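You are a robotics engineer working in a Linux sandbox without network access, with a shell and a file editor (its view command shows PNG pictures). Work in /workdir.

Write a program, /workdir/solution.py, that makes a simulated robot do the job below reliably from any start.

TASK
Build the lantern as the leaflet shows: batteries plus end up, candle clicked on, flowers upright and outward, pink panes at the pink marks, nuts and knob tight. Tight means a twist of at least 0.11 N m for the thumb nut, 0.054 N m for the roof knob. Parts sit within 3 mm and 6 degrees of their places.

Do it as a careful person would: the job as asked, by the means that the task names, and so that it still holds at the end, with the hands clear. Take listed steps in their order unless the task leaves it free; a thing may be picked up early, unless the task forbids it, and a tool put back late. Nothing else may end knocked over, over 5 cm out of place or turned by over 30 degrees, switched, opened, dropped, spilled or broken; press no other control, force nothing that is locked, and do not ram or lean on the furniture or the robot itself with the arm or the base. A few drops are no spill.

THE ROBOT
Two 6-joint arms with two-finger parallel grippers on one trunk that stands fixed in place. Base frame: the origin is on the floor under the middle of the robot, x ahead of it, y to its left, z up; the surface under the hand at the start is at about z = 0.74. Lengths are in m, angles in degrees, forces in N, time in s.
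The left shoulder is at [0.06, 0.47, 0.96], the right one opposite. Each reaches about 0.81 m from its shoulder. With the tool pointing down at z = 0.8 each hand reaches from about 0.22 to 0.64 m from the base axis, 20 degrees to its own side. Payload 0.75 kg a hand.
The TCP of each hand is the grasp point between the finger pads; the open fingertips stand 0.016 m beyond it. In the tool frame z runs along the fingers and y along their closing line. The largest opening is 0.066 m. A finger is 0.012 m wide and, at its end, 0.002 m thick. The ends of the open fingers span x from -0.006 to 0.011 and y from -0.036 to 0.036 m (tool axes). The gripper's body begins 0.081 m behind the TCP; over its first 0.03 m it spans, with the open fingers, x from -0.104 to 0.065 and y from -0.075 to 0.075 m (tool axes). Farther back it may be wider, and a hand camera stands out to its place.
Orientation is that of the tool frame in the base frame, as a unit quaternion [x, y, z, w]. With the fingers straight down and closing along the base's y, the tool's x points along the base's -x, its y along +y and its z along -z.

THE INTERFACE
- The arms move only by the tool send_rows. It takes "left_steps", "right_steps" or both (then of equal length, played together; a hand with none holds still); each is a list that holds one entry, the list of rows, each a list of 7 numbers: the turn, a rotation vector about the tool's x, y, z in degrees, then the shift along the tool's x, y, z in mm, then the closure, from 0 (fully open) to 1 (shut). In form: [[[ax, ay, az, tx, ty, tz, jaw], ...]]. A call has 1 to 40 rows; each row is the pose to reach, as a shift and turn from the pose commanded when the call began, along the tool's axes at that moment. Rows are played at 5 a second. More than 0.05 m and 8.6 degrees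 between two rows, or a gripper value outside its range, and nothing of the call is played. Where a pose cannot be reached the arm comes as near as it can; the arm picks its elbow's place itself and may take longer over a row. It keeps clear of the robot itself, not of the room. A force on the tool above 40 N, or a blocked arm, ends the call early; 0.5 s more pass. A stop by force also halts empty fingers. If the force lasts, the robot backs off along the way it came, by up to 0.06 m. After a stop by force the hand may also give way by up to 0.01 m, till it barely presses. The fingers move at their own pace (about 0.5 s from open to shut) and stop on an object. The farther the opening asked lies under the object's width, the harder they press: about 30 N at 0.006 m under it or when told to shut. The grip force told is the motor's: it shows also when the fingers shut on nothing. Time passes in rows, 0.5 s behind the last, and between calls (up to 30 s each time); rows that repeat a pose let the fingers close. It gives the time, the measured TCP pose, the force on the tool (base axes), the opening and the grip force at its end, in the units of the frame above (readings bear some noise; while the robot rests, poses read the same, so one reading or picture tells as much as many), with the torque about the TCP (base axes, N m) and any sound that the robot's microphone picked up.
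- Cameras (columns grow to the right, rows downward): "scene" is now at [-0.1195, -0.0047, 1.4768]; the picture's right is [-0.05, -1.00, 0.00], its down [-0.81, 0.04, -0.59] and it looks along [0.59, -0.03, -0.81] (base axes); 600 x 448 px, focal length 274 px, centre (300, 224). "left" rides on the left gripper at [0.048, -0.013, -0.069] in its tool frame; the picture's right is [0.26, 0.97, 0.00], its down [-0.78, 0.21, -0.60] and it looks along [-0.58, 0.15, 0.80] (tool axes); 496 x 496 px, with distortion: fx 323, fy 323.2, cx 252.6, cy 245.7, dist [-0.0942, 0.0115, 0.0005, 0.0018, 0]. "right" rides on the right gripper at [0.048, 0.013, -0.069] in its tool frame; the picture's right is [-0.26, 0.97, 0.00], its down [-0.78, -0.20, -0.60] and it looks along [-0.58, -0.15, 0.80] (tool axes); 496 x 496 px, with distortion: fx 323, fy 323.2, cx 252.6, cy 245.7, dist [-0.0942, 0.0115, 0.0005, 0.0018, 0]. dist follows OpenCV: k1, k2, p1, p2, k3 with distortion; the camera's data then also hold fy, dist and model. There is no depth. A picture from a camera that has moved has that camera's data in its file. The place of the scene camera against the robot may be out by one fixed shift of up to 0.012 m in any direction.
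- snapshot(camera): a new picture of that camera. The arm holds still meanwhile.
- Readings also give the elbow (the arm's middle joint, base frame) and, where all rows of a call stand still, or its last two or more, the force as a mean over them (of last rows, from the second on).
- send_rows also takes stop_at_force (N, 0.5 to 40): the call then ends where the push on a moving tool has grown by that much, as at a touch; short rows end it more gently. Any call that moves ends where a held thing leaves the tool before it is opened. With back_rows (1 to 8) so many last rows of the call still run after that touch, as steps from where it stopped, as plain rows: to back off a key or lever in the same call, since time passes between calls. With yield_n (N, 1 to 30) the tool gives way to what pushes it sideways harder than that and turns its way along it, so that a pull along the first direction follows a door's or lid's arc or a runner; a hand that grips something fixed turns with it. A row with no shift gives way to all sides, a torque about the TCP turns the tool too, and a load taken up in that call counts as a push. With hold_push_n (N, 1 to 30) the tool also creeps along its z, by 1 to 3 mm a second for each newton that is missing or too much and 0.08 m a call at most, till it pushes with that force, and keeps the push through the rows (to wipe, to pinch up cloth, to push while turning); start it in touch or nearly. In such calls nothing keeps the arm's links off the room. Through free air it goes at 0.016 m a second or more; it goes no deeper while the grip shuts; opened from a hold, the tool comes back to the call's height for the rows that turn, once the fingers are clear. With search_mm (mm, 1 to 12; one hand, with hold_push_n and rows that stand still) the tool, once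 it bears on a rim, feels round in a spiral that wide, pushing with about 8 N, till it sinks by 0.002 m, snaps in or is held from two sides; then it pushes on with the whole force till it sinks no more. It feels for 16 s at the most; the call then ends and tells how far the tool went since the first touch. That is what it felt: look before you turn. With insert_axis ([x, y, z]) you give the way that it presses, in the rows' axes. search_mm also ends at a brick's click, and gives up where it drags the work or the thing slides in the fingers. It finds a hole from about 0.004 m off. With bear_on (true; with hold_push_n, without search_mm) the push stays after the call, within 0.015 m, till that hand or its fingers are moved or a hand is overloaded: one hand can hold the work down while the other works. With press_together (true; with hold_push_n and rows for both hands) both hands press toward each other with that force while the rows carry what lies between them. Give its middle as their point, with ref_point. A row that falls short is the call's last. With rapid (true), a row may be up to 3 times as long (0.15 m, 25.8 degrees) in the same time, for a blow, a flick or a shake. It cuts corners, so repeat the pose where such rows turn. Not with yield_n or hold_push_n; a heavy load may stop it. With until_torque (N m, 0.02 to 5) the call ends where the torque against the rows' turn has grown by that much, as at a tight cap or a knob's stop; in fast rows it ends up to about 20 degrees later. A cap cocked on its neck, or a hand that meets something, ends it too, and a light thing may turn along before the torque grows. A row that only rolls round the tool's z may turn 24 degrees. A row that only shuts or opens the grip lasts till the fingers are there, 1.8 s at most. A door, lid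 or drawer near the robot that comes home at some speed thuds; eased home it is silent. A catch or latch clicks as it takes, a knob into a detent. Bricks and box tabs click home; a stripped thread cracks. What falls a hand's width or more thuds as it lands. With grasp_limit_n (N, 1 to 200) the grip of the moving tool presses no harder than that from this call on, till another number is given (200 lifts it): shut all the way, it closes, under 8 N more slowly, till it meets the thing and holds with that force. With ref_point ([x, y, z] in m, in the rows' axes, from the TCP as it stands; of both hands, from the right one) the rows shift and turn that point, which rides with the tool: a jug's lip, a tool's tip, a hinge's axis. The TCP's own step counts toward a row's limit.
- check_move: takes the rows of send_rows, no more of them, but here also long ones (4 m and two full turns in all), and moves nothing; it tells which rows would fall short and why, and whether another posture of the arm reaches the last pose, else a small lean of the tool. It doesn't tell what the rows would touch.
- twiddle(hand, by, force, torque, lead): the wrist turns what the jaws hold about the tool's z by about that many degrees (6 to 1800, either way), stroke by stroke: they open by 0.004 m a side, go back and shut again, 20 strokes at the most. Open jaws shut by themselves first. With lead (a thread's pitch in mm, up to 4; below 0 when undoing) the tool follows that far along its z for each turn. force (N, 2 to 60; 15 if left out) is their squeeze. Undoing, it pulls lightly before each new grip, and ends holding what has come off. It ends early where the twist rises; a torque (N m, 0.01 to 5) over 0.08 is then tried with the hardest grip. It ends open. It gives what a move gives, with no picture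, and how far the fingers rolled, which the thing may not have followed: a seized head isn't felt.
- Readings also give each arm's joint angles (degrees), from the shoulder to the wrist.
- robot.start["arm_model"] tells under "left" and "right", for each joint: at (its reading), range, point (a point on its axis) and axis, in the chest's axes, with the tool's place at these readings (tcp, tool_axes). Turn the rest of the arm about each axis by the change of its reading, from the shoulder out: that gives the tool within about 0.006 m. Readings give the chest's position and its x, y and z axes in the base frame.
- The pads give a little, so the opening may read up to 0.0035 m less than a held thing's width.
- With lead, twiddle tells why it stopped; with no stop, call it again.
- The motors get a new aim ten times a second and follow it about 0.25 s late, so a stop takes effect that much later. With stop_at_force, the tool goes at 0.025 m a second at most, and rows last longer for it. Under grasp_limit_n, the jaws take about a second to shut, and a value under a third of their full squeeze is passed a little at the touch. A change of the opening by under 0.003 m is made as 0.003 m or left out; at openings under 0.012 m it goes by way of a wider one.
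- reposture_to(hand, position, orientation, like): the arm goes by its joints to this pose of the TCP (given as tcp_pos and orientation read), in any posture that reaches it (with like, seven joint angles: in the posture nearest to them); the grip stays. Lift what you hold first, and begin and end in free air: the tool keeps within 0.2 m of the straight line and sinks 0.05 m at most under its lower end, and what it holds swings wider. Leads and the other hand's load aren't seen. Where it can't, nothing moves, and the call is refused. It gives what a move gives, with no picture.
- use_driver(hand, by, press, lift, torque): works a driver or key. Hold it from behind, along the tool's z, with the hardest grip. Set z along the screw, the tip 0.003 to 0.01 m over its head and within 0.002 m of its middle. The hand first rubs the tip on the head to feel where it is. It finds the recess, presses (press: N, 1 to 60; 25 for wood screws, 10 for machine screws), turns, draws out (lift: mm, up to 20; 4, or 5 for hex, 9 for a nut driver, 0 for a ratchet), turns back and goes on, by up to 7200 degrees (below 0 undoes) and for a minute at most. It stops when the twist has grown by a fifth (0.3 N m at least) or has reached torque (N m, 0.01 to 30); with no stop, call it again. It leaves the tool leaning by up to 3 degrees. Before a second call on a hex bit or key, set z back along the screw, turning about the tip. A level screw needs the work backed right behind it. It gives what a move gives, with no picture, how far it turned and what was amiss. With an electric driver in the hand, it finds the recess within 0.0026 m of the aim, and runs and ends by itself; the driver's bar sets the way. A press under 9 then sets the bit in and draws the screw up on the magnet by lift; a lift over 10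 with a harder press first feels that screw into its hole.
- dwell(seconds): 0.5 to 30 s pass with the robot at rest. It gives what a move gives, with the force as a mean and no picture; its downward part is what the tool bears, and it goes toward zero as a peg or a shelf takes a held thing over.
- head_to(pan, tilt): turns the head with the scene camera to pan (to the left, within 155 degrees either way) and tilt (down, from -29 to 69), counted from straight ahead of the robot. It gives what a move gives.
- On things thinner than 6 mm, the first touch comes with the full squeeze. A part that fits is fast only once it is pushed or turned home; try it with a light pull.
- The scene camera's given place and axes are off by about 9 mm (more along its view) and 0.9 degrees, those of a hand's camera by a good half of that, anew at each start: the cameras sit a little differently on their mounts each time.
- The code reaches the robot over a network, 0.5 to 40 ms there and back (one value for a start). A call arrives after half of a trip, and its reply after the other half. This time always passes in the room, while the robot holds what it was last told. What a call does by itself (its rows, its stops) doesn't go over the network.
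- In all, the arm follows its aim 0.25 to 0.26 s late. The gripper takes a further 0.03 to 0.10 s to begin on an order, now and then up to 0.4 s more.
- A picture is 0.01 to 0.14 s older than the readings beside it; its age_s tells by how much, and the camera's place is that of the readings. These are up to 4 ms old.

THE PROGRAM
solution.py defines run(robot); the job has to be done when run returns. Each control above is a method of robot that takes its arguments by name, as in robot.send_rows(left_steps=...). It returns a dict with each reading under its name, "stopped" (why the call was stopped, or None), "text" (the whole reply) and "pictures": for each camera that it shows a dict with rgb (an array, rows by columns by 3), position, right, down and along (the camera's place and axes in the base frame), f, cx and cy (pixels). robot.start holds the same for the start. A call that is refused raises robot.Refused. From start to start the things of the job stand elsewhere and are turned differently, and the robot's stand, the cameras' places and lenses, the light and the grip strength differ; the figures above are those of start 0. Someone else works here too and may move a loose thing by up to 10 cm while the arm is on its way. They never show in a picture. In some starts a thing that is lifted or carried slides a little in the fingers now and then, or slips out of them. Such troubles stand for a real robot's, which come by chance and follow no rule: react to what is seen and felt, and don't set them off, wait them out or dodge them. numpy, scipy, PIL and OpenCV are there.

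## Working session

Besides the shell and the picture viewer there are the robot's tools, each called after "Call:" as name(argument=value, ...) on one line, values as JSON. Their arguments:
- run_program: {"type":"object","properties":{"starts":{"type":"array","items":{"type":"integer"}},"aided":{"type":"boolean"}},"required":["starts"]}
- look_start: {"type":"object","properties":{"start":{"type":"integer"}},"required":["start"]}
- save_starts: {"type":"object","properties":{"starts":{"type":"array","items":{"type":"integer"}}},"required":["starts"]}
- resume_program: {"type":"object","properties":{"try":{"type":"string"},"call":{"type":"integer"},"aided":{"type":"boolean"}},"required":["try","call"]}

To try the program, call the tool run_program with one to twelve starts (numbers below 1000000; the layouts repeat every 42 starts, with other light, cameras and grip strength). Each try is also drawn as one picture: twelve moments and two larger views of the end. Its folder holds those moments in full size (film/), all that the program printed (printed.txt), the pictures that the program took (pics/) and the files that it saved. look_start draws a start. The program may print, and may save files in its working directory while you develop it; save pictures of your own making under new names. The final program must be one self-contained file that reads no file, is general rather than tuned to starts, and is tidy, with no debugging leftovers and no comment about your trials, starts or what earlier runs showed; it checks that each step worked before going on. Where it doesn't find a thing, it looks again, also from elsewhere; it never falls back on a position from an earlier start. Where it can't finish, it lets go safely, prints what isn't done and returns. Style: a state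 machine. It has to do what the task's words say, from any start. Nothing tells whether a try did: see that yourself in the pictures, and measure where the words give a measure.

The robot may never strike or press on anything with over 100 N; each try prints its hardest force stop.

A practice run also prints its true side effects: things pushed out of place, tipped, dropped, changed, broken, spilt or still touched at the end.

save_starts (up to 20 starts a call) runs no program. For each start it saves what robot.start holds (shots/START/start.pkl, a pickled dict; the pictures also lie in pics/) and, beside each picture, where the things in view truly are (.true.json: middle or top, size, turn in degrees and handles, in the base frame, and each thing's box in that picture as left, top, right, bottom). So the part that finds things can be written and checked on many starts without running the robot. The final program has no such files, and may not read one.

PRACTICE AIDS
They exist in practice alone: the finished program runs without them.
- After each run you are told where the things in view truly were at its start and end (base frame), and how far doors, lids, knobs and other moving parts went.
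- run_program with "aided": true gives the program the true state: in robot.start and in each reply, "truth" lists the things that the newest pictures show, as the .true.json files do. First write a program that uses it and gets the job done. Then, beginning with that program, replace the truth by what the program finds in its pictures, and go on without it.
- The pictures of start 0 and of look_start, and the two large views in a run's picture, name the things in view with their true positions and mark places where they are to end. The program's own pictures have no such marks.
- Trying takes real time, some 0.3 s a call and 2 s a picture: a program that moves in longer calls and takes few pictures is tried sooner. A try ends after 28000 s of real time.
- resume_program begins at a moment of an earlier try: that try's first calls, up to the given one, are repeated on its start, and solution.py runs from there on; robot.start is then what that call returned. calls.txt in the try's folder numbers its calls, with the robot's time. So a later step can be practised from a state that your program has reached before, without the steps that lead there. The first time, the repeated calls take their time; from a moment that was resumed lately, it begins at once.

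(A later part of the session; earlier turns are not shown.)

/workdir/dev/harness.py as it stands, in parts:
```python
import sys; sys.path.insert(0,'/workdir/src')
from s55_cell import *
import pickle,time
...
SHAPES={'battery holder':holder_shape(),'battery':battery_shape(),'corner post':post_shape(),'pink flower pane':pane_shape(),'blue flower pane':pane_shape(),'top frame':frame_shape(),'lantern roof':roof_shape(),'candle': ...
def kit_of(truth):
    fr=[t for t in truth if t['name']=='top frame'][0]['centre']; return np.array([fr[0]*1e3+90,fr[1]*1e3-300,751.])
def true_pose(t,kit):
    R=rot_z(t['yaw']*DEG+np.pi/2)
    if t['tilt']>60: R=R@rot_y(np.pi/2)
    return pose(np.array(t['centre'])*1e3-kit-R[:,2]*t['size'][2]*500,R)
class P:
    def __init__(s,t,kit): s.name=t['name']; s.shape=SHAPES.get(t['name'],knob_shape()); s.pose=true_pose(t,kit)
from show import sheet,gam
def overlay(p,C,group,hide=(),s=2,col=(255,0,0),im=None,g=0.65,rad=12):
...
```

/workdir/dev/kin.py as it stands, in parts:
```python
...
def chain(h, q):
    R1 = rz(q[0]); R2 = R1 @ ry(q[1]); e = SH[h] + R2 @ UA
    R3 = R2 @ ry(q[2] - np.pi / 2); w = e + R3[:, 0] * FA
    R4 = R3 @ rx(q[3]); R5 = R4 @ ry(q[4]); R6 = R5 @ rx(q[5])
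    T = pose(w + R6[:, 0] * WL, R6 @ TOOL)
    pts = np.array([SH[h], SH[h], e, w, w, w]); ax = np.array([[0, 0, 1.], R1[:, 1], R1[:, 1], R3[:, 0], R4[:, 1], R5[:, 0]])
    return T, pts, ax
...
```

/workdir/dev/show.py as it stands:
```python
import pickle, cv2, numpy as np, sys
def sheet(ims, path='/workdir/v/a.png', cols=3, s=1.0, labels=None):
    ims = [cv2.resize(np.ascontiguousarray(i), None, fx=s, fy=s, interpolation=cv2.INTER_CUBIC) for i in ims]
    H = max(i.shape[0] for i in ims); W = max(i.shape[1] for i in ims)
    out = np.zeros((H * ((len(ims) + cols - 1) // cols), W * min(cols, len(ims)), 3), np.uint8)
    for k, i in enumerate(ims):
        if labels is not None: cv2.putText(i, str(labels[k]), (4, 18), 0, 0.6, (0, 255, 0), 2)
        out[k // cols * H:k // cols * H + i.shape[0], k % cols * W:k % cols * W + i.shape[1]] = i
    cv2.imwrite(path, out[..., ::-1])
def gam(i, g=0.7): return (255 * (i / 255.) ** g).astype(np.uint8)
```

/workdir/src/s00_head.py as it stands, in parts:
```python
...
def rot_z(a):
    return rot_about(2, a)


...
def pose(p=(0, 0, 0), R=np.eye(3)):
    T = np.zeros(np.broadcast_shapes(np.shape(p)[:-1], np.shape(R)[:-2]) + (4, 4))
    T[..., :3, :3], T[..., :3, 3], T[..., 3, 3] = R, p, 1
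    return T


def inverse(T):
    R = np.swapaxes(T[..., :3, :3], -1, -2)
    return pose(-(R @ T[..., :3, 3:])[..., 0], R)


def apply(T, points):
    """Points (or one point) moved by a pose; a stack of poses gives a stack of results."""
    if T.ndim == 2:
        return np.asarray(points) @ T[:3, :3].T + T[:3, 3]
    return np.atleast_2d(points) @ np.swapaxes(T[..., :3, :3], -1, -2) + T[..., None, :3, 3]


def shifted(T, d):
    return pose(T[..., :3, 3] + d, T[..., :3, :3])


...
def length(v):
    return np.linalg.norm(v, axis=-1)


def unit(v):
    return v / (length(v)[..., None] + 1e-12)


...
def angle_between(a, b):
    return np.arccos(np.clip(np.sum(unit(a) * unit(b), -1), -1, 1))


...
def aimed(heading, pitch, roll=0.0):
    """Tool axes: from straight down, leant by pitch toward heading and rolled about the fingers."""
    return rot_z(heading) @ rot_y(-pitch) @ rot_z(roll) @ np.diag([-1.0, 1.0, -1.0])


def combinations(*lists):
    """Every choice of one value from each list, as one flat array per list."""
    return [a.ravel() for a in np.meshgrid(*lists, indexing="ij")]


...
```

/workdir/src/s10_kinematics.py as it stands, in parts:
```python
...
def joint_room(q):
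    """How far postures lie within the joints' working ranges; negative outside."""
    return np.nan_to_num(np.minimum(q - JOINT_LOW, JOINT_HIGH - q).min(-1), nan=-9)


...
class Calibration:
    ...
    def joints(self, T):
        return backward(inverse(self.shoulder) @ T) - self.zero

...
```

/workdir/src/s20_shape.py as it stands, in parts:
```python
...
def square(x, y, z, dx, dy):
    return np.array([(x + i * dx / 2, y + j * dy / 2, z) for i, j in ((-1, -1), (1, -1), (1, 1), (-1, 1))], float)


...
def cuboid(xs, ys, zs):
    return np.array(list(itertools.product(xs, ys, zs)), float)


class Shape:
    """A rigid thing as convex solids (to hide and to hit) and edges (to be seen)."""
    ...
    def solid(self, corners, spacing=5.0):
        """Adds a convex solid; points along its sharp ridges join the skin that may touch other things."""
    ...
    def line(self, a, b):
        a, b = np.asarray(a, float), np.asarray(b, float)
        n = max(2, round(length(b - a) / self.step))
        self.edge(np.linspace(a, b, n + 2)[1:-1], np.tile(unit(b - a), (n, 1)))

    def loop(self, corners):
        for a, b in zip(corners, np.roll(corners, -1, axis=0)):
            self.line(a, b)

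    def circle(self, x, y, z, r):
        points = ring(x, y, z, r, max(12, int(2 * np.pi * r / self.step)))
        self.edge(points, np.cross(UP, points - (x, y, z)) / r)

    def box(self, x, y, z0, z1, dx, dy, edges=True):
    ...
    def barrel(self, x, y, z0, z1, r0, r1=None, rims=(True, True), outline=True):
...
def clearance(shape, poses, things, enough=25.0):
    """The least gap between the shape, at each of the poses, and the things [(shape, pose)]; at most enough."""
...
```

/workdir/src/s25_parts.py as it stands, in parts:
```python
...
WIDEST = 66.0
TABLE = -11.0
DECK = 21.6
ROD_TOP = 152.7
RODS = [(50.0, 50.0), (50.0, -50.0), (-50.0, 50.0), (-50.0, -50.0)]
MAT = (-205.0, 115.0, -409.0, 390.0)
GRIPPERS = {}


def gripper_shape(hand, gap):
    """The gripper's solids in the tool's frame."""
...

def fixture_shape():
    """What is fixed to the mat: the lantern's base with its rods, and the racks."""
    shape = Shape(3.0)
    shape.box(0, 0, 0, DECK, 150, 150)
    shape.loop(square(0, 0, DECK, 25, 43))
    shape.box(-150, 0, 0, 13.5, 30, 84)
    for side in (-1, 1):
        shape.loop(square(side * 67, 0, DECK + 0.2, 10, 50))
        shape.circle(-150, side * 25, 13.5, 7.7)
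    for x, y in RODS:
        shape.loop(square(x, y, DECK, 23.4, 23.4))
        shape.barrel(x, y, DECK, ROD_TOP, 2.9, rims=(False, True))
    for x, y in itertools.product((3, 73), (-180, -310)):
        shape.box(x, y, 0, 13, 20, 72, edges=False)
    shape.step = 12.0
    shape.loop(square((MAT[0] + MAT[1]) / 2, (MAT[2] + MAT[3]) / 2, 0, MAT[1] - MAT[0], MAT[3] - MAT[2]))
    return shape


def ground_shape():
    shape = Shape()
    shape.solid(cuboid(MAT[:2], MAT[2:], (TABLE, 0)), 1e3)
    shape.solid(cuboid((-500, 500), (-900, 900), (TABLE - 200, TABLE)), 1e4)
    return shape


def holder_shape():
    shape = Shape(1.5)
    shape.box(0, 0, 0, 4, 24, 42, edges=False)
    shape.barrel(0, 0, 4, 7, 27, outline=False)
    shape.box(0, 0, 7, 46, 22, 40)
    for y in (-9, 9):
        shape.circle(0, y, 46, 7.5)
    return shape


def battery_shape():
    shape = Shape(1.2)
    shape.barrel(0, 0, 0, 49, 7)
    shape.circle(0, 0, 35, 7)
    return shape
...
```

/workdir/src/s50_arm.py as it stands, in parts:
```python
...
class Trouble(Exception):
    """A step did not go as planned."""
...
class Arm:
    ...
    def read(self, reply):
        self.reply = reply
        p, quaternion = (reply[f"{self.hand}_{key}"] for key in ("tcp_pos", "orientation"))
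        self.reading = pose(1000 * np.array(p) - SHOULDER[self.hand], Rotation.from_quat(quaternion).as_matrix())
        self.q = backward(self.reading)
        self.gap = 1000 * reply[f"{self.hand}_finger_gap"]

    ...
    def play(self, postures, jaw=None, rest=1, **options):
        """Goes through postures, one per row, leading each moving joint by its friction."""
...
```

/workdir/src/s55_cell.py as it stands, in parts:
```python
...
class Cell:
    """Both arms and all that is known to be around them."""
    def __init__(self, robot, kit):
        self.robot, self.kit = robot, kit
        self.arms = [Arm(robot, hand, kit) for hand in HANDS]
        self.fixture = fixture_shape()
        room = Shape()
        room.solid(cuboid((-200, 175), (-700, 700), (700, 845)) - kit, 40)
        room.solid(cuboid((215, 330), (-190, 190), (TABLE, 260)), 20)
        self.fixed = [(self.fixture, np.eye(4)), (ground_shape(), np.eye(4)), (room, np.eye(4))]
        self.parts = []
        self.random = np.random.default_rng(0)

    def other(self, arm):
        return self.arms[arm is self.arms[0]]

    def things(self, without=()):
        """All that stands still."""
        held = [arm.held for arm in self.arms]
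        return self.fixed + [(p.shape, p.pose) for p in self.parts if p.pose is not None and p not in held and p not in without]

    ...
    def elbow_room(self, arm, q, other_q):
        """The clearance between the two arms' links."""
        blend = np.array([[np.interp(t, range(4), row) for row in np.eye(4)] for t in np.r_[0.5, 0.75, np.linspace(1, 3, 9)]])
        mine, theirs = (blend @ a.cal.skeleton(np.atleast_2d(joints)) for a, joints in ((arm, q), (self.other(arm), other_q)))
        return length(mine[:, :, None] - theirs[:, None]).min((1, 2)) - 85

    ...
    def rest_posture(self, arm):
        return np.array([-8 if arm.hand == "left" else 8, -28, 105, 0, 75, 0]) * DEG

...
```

View /workdir/v/a.png

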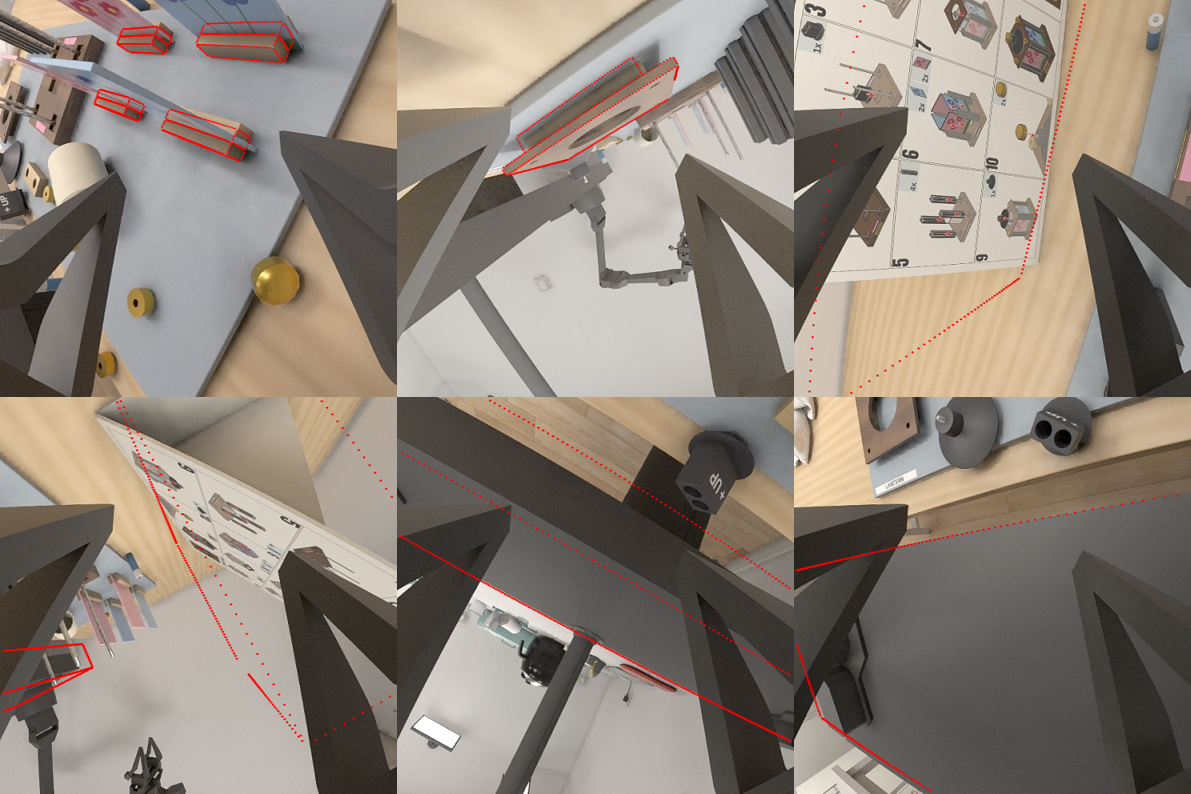

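```bash
cd /workdir; python - <<'E'
s=open('src/s25_parts.py').read()
s=s[:s.index('def fixture_shape():')]+'''def fixture_shape():
    """What is fixed to the mat: the lantern's base with its rods, and the racks."""
    shape = Shape(3.0)
    shape.box(0, 0, 0, DECK, 150, 150)
    shape.loop(square(0, 0, DECK, 25, 43))
    shape.box(-150, 0, 0, 13.5, 30, 84)
    for side in (-1, 1):
        shape.loop(square(side * 67, 0, DECK + 0.2, 10, 50))
        shape.circle(-150, side * 25, 13.5, 7.7)
        shape.box(-90, 300 + side * 51.5, 0, 14, 94, 17, edges=False)
    for x, y in RODS:
        shape.loop(square(x, y, DECK, 23.4, 23.4))
        shape.barrel(x, y, DECK, ROD_TOP, 2.9, rims=(False, True))
    for x, y in itertools.product((3, 73), (-180, -310)):
        shape.box(x, y, 0, 17, 20, 70, edges=False)
    shape.step = 12.0
    shape.loop(square((MAT[0] + MAT[1]) / 2, (MAT[2] + MAT[3]) / 2, 0, MAT[1] - MAT[0], MAT[3] - MAT[2]))
    return shape


def ground_shape():
    shape = Shape()
    shape.solid(cuboid(MAT[:2], MAT[2:], (TABLE, 0)), 1e3)
    shape.solid(cuboid((-500, 500), (-900, 900), (TABLE - 200, TABLE)), 1e4)
    return shape


def holder_shape():
    shape = Shape(1.5)
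    shape.box(0, 0, 0, 6, 21.5, 40.5)
    shape.barrel(0, 0, 6, 9, 27, outline=False)
    shape.box(0, 0, 9, 45.8, 21.8, 40.8)
    for y in (-BORE, BORE):
        shape.circle(0, y, 45.8, 7.8)
    return shape


def battery_shape():
    shape = Shape(1.2)
    shape.barrel(0, 0, 0, 49, 7)
    shape.circle(0, 0, 35, 7)
    return shape


def candle_shape():
    shape = Shape()
    shape.barrel(0, 0, 0, 63.3, 27)
    shape.barrel(0, 0, 63.3, 66, 27, 23.7, rims=(False, True), outline=False)
    shape.barrel(0, 0, 71, 85, 4.4, 0.8, rims=(False, False))
    return shape


def post_shape():
    shape = Shape()
    shape.box(0, 0, 0, 120, 22, 22, edges=False)
    outline = np.vstack([apply(pose(R=rot_z(k * np.pi / 2)), [(11, -11, 0), (11, -2.4, 0), (6, -2.4, 0), (6, 2.4, 0), (11, 2.4, 0)])
                         for k in range(4)])
    for z in (0, 120):
        shape.loop(outline + (0, 0, z))
        shape.circle(0, 0, z, 3.6)
    shape.step = 4.0
    for corner in outline[::5]:
        shape.line(corner, corner + (0, 0, 120))
    return shape


def pane_shape():
    """The flowers are on the face toward -x."""
    shape = Shape(3.0)
    shape.box(0, 0, 0, 113, 3, 87)
    return shape


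def frame_shape():
    shape = Shape(3.0)
    for k in range(8):
        rim = apply(pose(R=rot_z(k * np.pi / 4)), [(36, 0, 0), (25.5, 25.5, 0)])
        outer = rim / np.abs(rim).max(1, keepdims=True) * 66
        shape.solid([p + (0, 0, z) for p in (*rim, *outer) for z in (0, 6)], 8)
    for z in (0, 6):
        shape.loop(square(0, 0, z, 132, 132))
        shape.circle(0, 0, z, 36)
        for x, y in RODS:
            shape.circle(x, y, z, 3.6)
    return shape


def nut_shape():
    shape = Shape(1.2)
    shape.barrel(0, 0, 0, 2.5, 7, rims=(True, False))
    shape.barrel(0, 0, 2.5, 12, 11.3)
    for z in (0, 12):
        shape.circle(0, 0, z, 3)
    return shape


def roof_shape():
    shape = Shape()
    shape.barrel(0, 0, 0, 5.6, 35, rims=(True, False), outline=False)
    shape.barrel(0, 0, 5.6, 7.8, 46, outline=False)
    shape.barrel(0, 0, 7.8, 27.8, 46, 13.7, rims=(False, False))
    shape.barrel(0, 0, 27.8, 45.6, 13.7)
    shape.barrel(0, 0, 45.6, 54, 2.9, rims=(False, False))
    return shape


def knob_shape():
    shape = Shape(1.2)
    shape.barrel(0, 0, 0, 12, 13)
    shape.barrel(0, 0, 12, 19, 12, 5, rims=(False, False), outline=False)
    return shape


class Kind:
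    """A kind of part: its shape, how often it repeats about its z axis, and the ways to hold it."""

    def __init__(self, name, shape, turns, middle):
        self.name, self.shape, self.turns, self.middle = name, shape, turns, np.array([0, 0, middle])
        self.tools, self.widths, self.costs = np.zeros((0, 4, 4)), np.zeros(0), np.zeros(0)

    def hold(self, width, points, pitches, heading=0, cost=0.0, axes=np.eye(3)):
        """Adds the grips that have the pads at one of the points and leave the rest of the part alone."""
        k, pitch, roll = combinations(range(len(points)), np.array(pitches) * DEG, (0, np.pi))
        R = axes @ aimed(heading * DEG, pitch, roll)
        tools = pose(np.array(points)[k] - R @ PAD, R)
        tools = tools[clearance(gripper_shape("left", width + 6), tools, [(self.shape, np.eye(4))], 3.0) > 1.5]
        lever_arm = length(apply(tools, PAD)[:, 0, :2])
        self.tools = np.vstack([self.tools, tools])
        self.widths = np.r_[self.widths, np.full(len(tools), width)]
        self.costs = np.r_[self.costs, cost + 0.01 * lever_arm]
        return self

    def variants(self, T):
        """The poses that look the same as T; for a round part the first has its y axis level."""
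        first = np.arctan2(T[2, 1], T[2, 0]) if self.turns > 4 and T[2, 2] < 0.999 else 0
        return T @ pose(R=rot_z(first + np.arange(self.turns) * 2 * np.pi / self.turns))


def on_axis(*heights):
    return [(0, 0, z) for z in heights]


ROUND = 24
HOLDER = (Kind("battery holder", holder_shape(), 2, 23)
          .hold(21.8, [(0, y, z) for y in (0, -8) for z in (30, 37)], range(-30, 91, 10), 90)
          .hold(40.8, on_axis(30, 37), range(0, 91, 10), 0))
BATTERY = Kind("battery", battery_shape(), ROUND, 25).hold(14, on_axis(40), range(0, 131, 10)).hold(14, on_axis(25, 12), range(60, 181, 15), cost=0.5)
CANDLE = Kind("candle", candle_shape(), ROUND, 35).hold(54, on_axis(52, 40), range(0, 131, 10)).hold(54, on_axis(15), range(90, 181, 15), cost=0.5)
POST = Kind("corner post", post_shape(), 4, 60).hold(22, on_axis(108, 90), range(0, 101, 10)).hold(22, on_axis(60, 25), range(45, 136, 15), cost=0.3)
PANES = [Kind(f"{colour} pane", pane_shape(), 1, 56).hold(3, [(0, y, 103) for y in (-20, 0, 20)], range(-90, 91, 10), 90)
         .hold(3, [(0, y, z) for y in (-30, 30) for z in (80, 45)], range(-105, 106, 15), 90, 0.3) for colour in ("pink", "blue")]
FRAME = Kind("top frame", frame_shape(), 4, 3).hold(30, [(-51, 0, 3)], range(-50, 51, 10), 90)
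NUT = Kind("thumb nut", nut_shape(), ROUND, 7).hold(22.6, on_axis(10), range(0, 61, 10)).hold(22.6, on_axis(7), range(75, 181, 15), cost=0.5)
ROOF = Kind("roof", roof_shape(), ROUND, 15).hold(27.4, on_axis(39), range(0, 71, 10))
KNOB = Kind("roof knob", knob_shape(), ROUND, 9).hold(26, on_axis(9), range(0, 61, 10)).hold(26, on_axis(7), range(75, 181, 15), cost=0.5)


class Part:
    """One loose part: where it was last seen (None if lost), and whether it has been built in."""

    def __init__(self, kind, T):
        self.kind, self.shape, self.pose = kind, kind.shape, T
        self.built = False

    @property
    def middle(self):
        return apply(self.pose, self.kind.middle)
'''
s=s.replace('''GRIPPERS = {}
''','''BORE = 9.5
PAD = np.array([3.3, 0, 9.5])
GRIPPERS = {}
''')
open('src/s25_parts.py','w').write(s)
E
cd src; python -c "
import time;t=time.time()
from s25_parts import *
print(time.time()-t)
for k in (HOLDER,BATTERY,CANDLE,POST,PANES[0],FRAME,NUT,ROOF,KNOB): print(k.name,len(k.tools))
"
```

```text
0.5069637298583984
battery holder 144
battery 64
candle 70
corner post 72
pink pane 216
top frame 0
thumb nut 30
roof 16
roof knob 30
```

```bash
cd /workdir; python - <<'E'
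s=open('src/s25_parts.py').read()
a=s.index('    for k in range(8):\n        rim'); b=s.index('    for z in (0, 6):\n        shape.loop(square(0, 0, z, 132')
s=s[:a]+'''    for k, outline in itertools.product(range(4), ([(36, -15), (36, 15), (66, 15), (66, -15)], [(36, 15), (15, 36), (15, 66), (66, 66), (66, 15)])):
        shape.solid(apply(pose(R=rot_z(k * np.pi / 2)), [(x, y, z) for x, y in outline for z in (0, 6)]), 8)
'''+s[b:]
open('src/s25_parts.py','w').write(s)
E
cat > src/s60_plan.py <<'E'
from s55_cell import *


# ---------------------------------------------------------------- choosing grips

NEVER = 1e3


class Stance:
    """How an arm holds a part at one place: the poses, and the way in and out for the open hand."""

    def __init__(self, arm, part_pose, tool, width, opening, way, cost):
        self.arm, self.part_pose, self.tool, self.width = arm, part_pose, tool, width
        self.opening, self.way, self.cost = opening, way, cost


def reach_cost(q):
    room = joint_room(q)
    return np.where(room > -2 * DEG, 1.5 * np.exp(-np.maximum(room, -2 * DEG) / (8 * DEG)), NEVER)


def gap_cost(gap, least):
    return np.where(gap > least, 3 * np.exp(-np.maximum(gap - least, 0) / 4), NEVER)


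class Planner:
    """Finds a chain of grips that brings a part to its place, by hand-overs or set-downs if need be."""

    def __init__(self, cell):
        self.cell = cell

    def stances(self, arm, part, places, tools, widths, rise, play):
        """For each grip the best stance with the part at one of the places, or None.

        The hand must be able to rise by rise with the part, and to come and go opened by play.
        """
        things, itself = self.cell.things([part]), [(part.shape, np.eye(4))]
        best = [None] * len(tools)
        for width in np.unique(widths):
            g, v = combinations(np.flatnonzero(widths == width), range(len(places)))
            T = places[v] @ tools[g]
            heights = np.linspace(0, rise, int(rise / 30) + 2)
            cost = np.max([reach_cost(arm.cal.joints(shifted(T, h * UP))) for h in (0, rise)], 0)
            g, v, T, cost = (a[cost < NEVER] for a in (g, v, T, cost))
            opening = min(WIDEST, width + play)
            hand, gap = gripper_shape(arm.hand, opening), np.full(len(T), 14.0)
            for shape, h in [(hand, 0)] + [(gripper_shape(arm.hand, width), h) for h in heights[1:]]:
                k = np.flatnonzero(gap > 0)
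                if len(k):
                    gap[k] = np.minimum(gap[k], clearance(shape, shifted(T[k], h * UP), things, 14.0) + (h > 0))
            g, v, T, cost, gap = (a[gap > 0] for a in (g, v, T, cost, gap))
            if not len(T):
                continue
            upward = unit(UP - T[:, 2, 1:2] * T[:, :3, 1])
            for way in (-T[:, :3, 2], unit(upward - T[:, :3, 2]), upward):
                free = gap
                for d in (12, 25, 45):
                    free = np.minimum(free, clearance(hand, shifted(T, d * way), things, 14.0) + 0.05 * d)
                free = np.where(clearance(hand, inverse(places[v]) @ shifted(T, 45 * way), itself, 8.0) < 2, -1, free)
                total = np.maximum(cost, reach_cost(arm.cal.joints(shifted(T, 45 * way)))) + gap_cost(free, 0.5)
                for k in np.flatnonzero(total < NEVER):
                    if best[g[k]] is None or total[k] < best[g[k]].cost - 0.05:
                        best[g[k]] = Stance(arm, places[v[k]], T[k], width, opening, way[k], total[k])
        return best

    def ranked(self, part, places, rise, play):
        """(arm, number of the grip, stance) for all grips that serve at one of the places, best first."""
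        kind, found = part.kind, []
        for arm in self.cell.arms:
            for g, stance in enumerate(self.stances(arm, part, places, kind.tools, kind.widths, rise, play)):
                if stance:
                    stance.cost += kind.costs[g] / 2
                    found.append((arm, g, stance))
        return sorted(found, key=lambda entry: entry[2].cost)

    def meeting(self, part, giver, held, width, taker, g):
        """Where and how the taker can get grip g on a part that the giver holds by the tool pose held."""
        kind = part.kind
        wanted = kind.variants(np.eye(4)) @ kind.tools[g]
        opening = min(WIDEST, kind.widths[g] + 16)
        mine, theirs = gripper_shape(giver.hand, min(WIDEST, width + 12)), gripper_shape(taker.hand, opening)
        gap = np.min([clearance(theirs, wanted @ pose((0, 0, -d)), [(mine, held)], 12.0) for d in (0, 20)], 0)
        best = None, NEVER
        for k in np.argsort(-gap, kind="stable")[:6]:
            if gap[k] < 3:
                break
            heading, pitch, roll, x, y = combinations(np.arange(-100, 101, 20) * DEG, np.arange(10, 111, 20) * DEG,
                                                      np.arange(0, 360, 30) * DEG, (400, 470), (-120, 0, 120))
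            toward = -1 if giver.hand == "left" else 1
            T = pose(np.c_[x, y, 1060 + 0 * x] - self.cell.kit, aimed(toward * 70 * DEG + heading, pitch, roll))
            place = T @ inverse(held)
            q_giver, q_taker = giver.cal.joints(T), taker.cal.joints(place @ wanted[k])
            cost = (gap_cost(gap[k], 3) + reach_cost(q_giver) + reach_cost(q_taker) + 0.5 * (1 - place[:, 2, 2])
                    + reach_cost(taker.cal.joints(place @ wanted[k] @ pose((0, 0, -50))))
                    + reach_cost(giver.cal.joints(T @ pose((0, 0, -50)))))
            for n in np.argsort(cost)[:8]:
                if cost[n] < best[1] and self.cell.elbow_room(giver, q_giver[n], q_taker[n])[0] > 15:
                    things = self.cell.things([part])
                    if min(clearance(shape, at, things)[0] for shape, at in
                           ((mine, T[n]), (theirs, place[n] @ wanted[k]), (part.shape, place[n]))) > 22:
                        tool = place[n] @ wanted[k]
                        best = (q_giver[n], Stance(taker, place[n], tool, kind.widths[g], opening, -tool[:3, 2], cost[n])), cost[n]
        return best

    def free_spots(self, part):
        """Poses in which the part can stand on the mat with the most room around it."""
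        x, y = combinations(np.arange(MAT[0] + 30, MAT[1] - 20, 15), np.arange(MAT[2] + 40, MAT[3] - 30, 15))
        spots = pose(np.c_[x, y, 0 * x])
        things = [thing for thing in self.cell.things([part]) if thing is not self.cell.ground]
        merit = clearance(part.shape, spots, things, 45.0) - 0.04 * np.abs(y + self.cell.kit[1])
        chosen = []
        while len(chosen) < 5 and merit.max() > -5:
            chosen.append(spots[merit.argmax()])
            merit[length(spots[:, :3, 3] - chosen[-1][:3, 3]) < 60] = -9
        return chosen

    def first_step(self, part, goal):
        """The next move of the cheapest chain for a part: (name of the state, what it needs)."""
        kind = part.kind
        ends = self.ranked(part, goal.places, goal.rise, goal.play)
        holder = self.cell.holder(part)
        if holder:
            held = inverse(holder.grip)
            direct = self.stances(holder, part, goal.places, held[None], np.array([holder.width]), goal.rise, goal.play)[0]
            begins = [(holder, held, holder.width, 0.0, direct, None)]
        else:
            direct = {(arm, g): stance for arm, g, stance in ends}
            begins = [(arm, kind.tools[g], kind.widths[g], stance.cost, direct.get((arm, g)), stance)
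                      for arm, g, stance in self.ranked(part, kind.variants(part.pose), 30, 14)]
        best = min([(cost + end.cost, ("place", end), pick) for _, _, _, cost, end, pick in begins if end],
                   key=lambda chain: chain[0], default=(NEVER, None, None))
        for extra, step in ((4, self.by_hand_over), (5, self.by_set_down), (9, self.by_two_hand_overs)):
            if best[0] > extra + 1 and begins and ends:
                best = min([best, *step(part, begins, ends, best[0] - extra)], key=lambda chain: chain[0]) if False else \
                    min([best] + [(cost + extra, *rest) for cost, *rest in step(part, begins, ends, best[0] - extra)], key=lambda chain: chain[0])
        if best[1] is None:
            raise Trouble(f"found no way to bring the {kind.name} to its place")
        self.chain = best
        return best[1] if holder else ("pick", best[2])

    def by_hand_over(self, part, begins, ends, bound):
        pairs = [(begin[3] + end[2].cost, begin, end) for begin in begins for end in ends if begin[0] is not end[0]]
        pairs.sort(key=lambda pair: pair[0] - 0.02 * min(60, length(apply(pair[1][1], PAD) - apply(part.kind.tools[pair[2][1]], PAD)))
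                   - angle_between(pair[1][1][:3, 2], part.kind.tools[pair[2][1]][:3, 2]) / 2)
        found = 0
        for cost, (giver, held, width, _, _, pick), (taker, g, _) in pairs[:300]:
            if cost < bound and found < 6:
                meeting, more = self.meeting(part, giver, held, width, taker, g)
                if meeting:
                    found += 1
                    yield cost + more, ("hand_over", meeting), pick

    def by_two_hand_overs(self, part, begins, ends, bound):
        kind = part.kind
        for giver, held, width, cost, _, pick in begins[:3]:
            taker = self.cell.other(giver)
            for g in np.argsort(kind.tools[:, :3, 2] @ held[:3, 2] - 0.01 * length(kind.tools[:, :3, 3] - held[:3, 3]))[:40:4]:
                meeting, more = self.meeting(part, giver, held, width, taker, g)
                if meeting:
                    onward = self.by_hand_over(part, [(taker, kind.tools[g], kind.widths[g], cost + more, None, None)], ends, bound)
                    for total, _, _ in itertools.islice(onward, 1):
                        yield total, ("hand_over", meeting), pick
                        return

    def by_set_down(self, part, begins, ends, bound):
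        kind = part.kind
        if kind in (POST, BATTERY, FRAME, *PANES):
            return
        for spot in self.free_spots(part):
            places, onward, there = kind.variants(spot), NEVER, []
            for arm in self.cell.arms:
                grips = [(g, end) for owner, g, end in ends if owner is arm][:12]
                mine = [begin for begin in begins if begin[0] is arm][:12]
                if grips:
                    index = [g for g, _ in grips]
                    again = self.stances(arm, part, places, kind.tools[index], kind.widths[index], 30, 14)
                    onward = min([onward] + [stance.cost + end.cost for stance, (_, end) in zip(again, grips) if stance])
                if mine:
                    there += zip(mine, self.stances(arm, part, places, *(np.array([begin[n] for begin in mine]) for n in (1, 2)), 30, 10))
            for begin, stance in there:
                if stance and onward < bound:
                    yield begin[3] + stance.cost + onward, ("set_down", stance), begin[5]


class Goal:
    """Where a part belongs: its possible poses, the height at which it meets its seat's mouth, and the hand's play."""

    def __init__(self, kind, T, depth, play=8):
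        self.pose, self.places, self.depth, self.rise, self.play = T, kind.variants(T), depth, depth + 12, play
E
python - <<'E'
s=open('/workdir/src/s60_plan.py').read()
a=s.index("                best = min([best, *step("); b=s.index("        if best[1] is None:")
s=s[:a]+'''                chains = [(cost + extra, *rest) for cost, *rest in step(part, begins, ends, best[0] - extra)]
                best = min([best] + chains, key=lambda chain: chain[0])
'''+s[b:]
open('/workdir/src/s60_plan.py','w').write(s)
s=open('/workdir/src/s55_cell.py').read()
s=s.replace('''        self.fixed = [(self.fixture, np.eye(4)), (ground_shape(), np.eye(4)), (room, np.eye(4))]
''','''        self.ground = ground_shape(), np.eye(4)
        self.fixed = [(self.fixture, np.eye(4)), self.ground, (room, np.eye(4))]
''')
s=s.replace('''    def things(self, without=()):''','''    def holder(self, part):
        return next((arm for arm in self.arms if arm.held is part), None)

    def things(self, without=()):''')
open('/workdir/src/s55_cell.py','w').write(s)
s=open('/workdir/dev/harness.py').read()
s=s.replace("from s55_cell import *","from s60_plan import *")
a=s.index("SHAPES="); b=s.index("def kit_of")
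s=s[:a]+"KINDS={'battery holder':HOLDER,'battery':BATTERY,'corner post':POST,'pink flower pane':PANES[0],'blue flower pane':PANES[1],'top frame':FRAME,'lantern roof':ROOF,'candle':CANDLE,'thumb nut':NUT,'roof knob':KNOB}\n"+s[b:]
a=s.index("class P:"); b=s.index("from show")
s=s[:a]+"def P(t,kit): return Part(KINDS[t['name']],true_pose(t,kit))\n"+s[b:]
open('/workdir/dev/harness.py','w').write(s)
E
ls shots/4; ls shots/4/pics; python -c "
import json;d=json.load(open('shots/4/pics/'+sorted(__import__('os').listdir('shots/4/pics'))[-1]));print(type(d), d if not isinstance(d,list) else d[0])" | cut -c1-600
```

```text
pics
start.pkl
000_left.json
000_left.png
000_left.true.json
000_right.json
000_right.png
000_right.true.json
000_scene.json
000_scene.png
000_scene.true.json
<class 'dict'> {'time_s': 0.0, 'things': [{'name': 'battery holder', 'centre': [0.405, -0.15, 0.774], 'size': [0.054, 0.054, 0.046], 'yaw': -90.0, 'tilt': 0, 'foot_top_z': [0.751, 0.797], 'box': [328, 174, 346, 192]}, {'name': 'battery', 'centre': [0.605, -0.13, 0.765], 'size': [0.014, 0.014, 0.05], 'yaw': 124.0, 'tilt': 0, 'foot_top_z': [0.74, 0.79], 'box': [322, 128, 328, 141]}, {'name': 'battery', 'centre': [0.415, -0.339, 0.776], 'size': [0.014, 0.014, 0.05], 'yaw': -174.0, 'tilt': 0, 'foot_top_z': [0.751, 0.801], 'box': [396, 170, 405, 184]}, {'name': 'corner post', 'centre': [0.545, 0.15
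```

```bash
cd /workdir/dev; cat >> harness.py <<'E'
import json
def shot(n):
    st=pickle.load(open(f'/workdir/shots/{n}/start.pkl','rb')); T={}
    for c in('scene','left','right'):
        for t in json.load(open(f'/workdir/shots/{n}/pics/000_{c}.true.json'))['things']: T[t['name'],tuple(t['centre'])]=t
    return st,list(T.values())
class Rb: pass
E
cat > plantest.py <<'E'
from harness import *
def desc(s): 
    z=s.tool[:3,2]; return f"{s.arm.hand[0]} h{np.arctan2(z[1],z[0])/DEG:.0f} p{np.arccos(-z[2])/DEG:.0f} c{s.cost:.1f}"
for n in map(int,sys.argv[1:]):
    r=Rb(); r.start,truth=shot(n); kit=kit_of(truth); cell=Cell(r,kit); cell.parts=[P(t,kit) for t in truth]; pl=Planner(cell)
    for a in cell.arms: a.q=a.aim=cell.rest_posture(a)
    z=DECK-6
    jobs=[(HOLDER,pose((0,0,z)),6)]+[(BATTERY,pose((0,y,z+10)),36) for y in(-BORE,BORE)]+[(CANDLE,pose((0,0,z+9)),52)]
    jobs+=[(POST,pose((x,y,z)),ROD_TOP-z) for x,y in RODS[::-1]]
    jobs+=[(PANES[k%2],pose(rot_z(k*np.pi/2)@(-50,0,DECK),rot_z(k*np.pi/2)),114) for k in(2,1,3,0)]
    jobs+=[(FRAME,pose((0,0,z+120)),17)]+[(NUT,pose((x,y,ROD_TOP-3)),3) for x,y in RODS]+[(ROOF,pose((0,0,z+120.4)),6)]
    print('start',n,kit)
    for kind,T,depth in jobs:
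        ps=[p for p in cell.parts if p.kind is kind and not p.built]
        if not ps: continue
        p=min(ps,key=lambda p:p.pose[0,3]); t=time.time()
        try:
            pl.first_step(p,Goal(kind,T,depth)); c,(how,x),pick=pl.chain
            print(f'  {kind.name:14s} {T[:2,3]} from {p.pose[:2,3].round()} {c:.1f} pick {desc(pick)} | {how} {desc(x if how!="hand_over" else x[1])}  {time.time()-t:.1f}s')
        except Trouble as e: print('  FAIL',kind.name,T[:2,3],p.pose[:3,3],len(pl.ranked(p,kind.variants(p.pose),30,14)),len(pl.ranked(p,kind.variants(T),depth+12,8)),f'{time.time()-t:.1f}s')
        p.pose=T; p.built=True
E
python plantest.py 4 2>&1 | tail -30
```

```text
start 4 [480.   0. 751.]
  battery holder [0. 0.] from [ -75. -150.] 2.3 pick r h-90 p20 c0.5 | place r h90 p20 c1.9  0.3s
  FAIL battery [ 0.  -9.5] [ -65. -339.    0.] 18 0 0.4s
  FAIL battery [0.  9.5] [ 125. -130.  -11.] 1 0 0.2s
  candle         [0. 0.] from [ -75. -245.] 1.2 pick r h-45 p70 c0.3 | place r h30 p70 c0.9  0.3s
  corner post    [-50. -50.] from [ 65. 150.] 0.6 pick l h0 p50 c0.2 | place l h-90 p50 c0.5  0.2s
  corner post    [-50.  50.] from [ 65. 210.] 0.5 pick l h0 p70 c0.1 | place l h0 p70 c0.4  0.2s
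  corner post    [ 50. -50.] from [ 65. 270.] 3.2 pick l h0 p60 c0.2 | place l h-90 p60 c2.9  0.1s
  corner post    [50. 50.] from [ 65. 330.] 0.6 pick l h-90 p50 c0.2 | place l h0 p50 c0.5  0.1s
  pink pane      [50. -0.] from [   3. -180.] 7.5 pick r h-90 p15 c0.7 | hand_over l h-66 p41 c0.4  0.5s
  blue pane      [ -0. -50.] from [   3. -310.] 0.5 pick r h-90 p30 c0.1 | place r h-0 p30 c0.3  0.1s
  blue pane      [ 0. 50.] from [  73. -310.] 3.8 pick r h90 p60 c0.3 | place r h-0 p60 c3.5  0.1s
  pink pane      [-50.   0.] from [  73. -180.] 0.5 pick r h90 p30 c0.2 | place r h90 p30 c0.3  0.1s
  top frame      [0. 0.] from [-90. 300.] 1.0 pick l h90 p20 c0.6 | place l h-0 p20 c0.4  0.1s
  thumb nut      [50. 50.] from [-219. -213.] 3.2 pick r h-179 p40 c2.6 | place r h45 p40 c0.6  0.2s
  thumb nut      [ 50. -50.] from [-154.  -91.] 2.4 pick r h115 p30 c2.0 | place r h0 p30 c0.4  0.3s
  roof           [0. 0.] from [-168.  159.] 0.3 pick l h25 p40 c0.1 | place l h-75 p40 c0.1  0.3s
```

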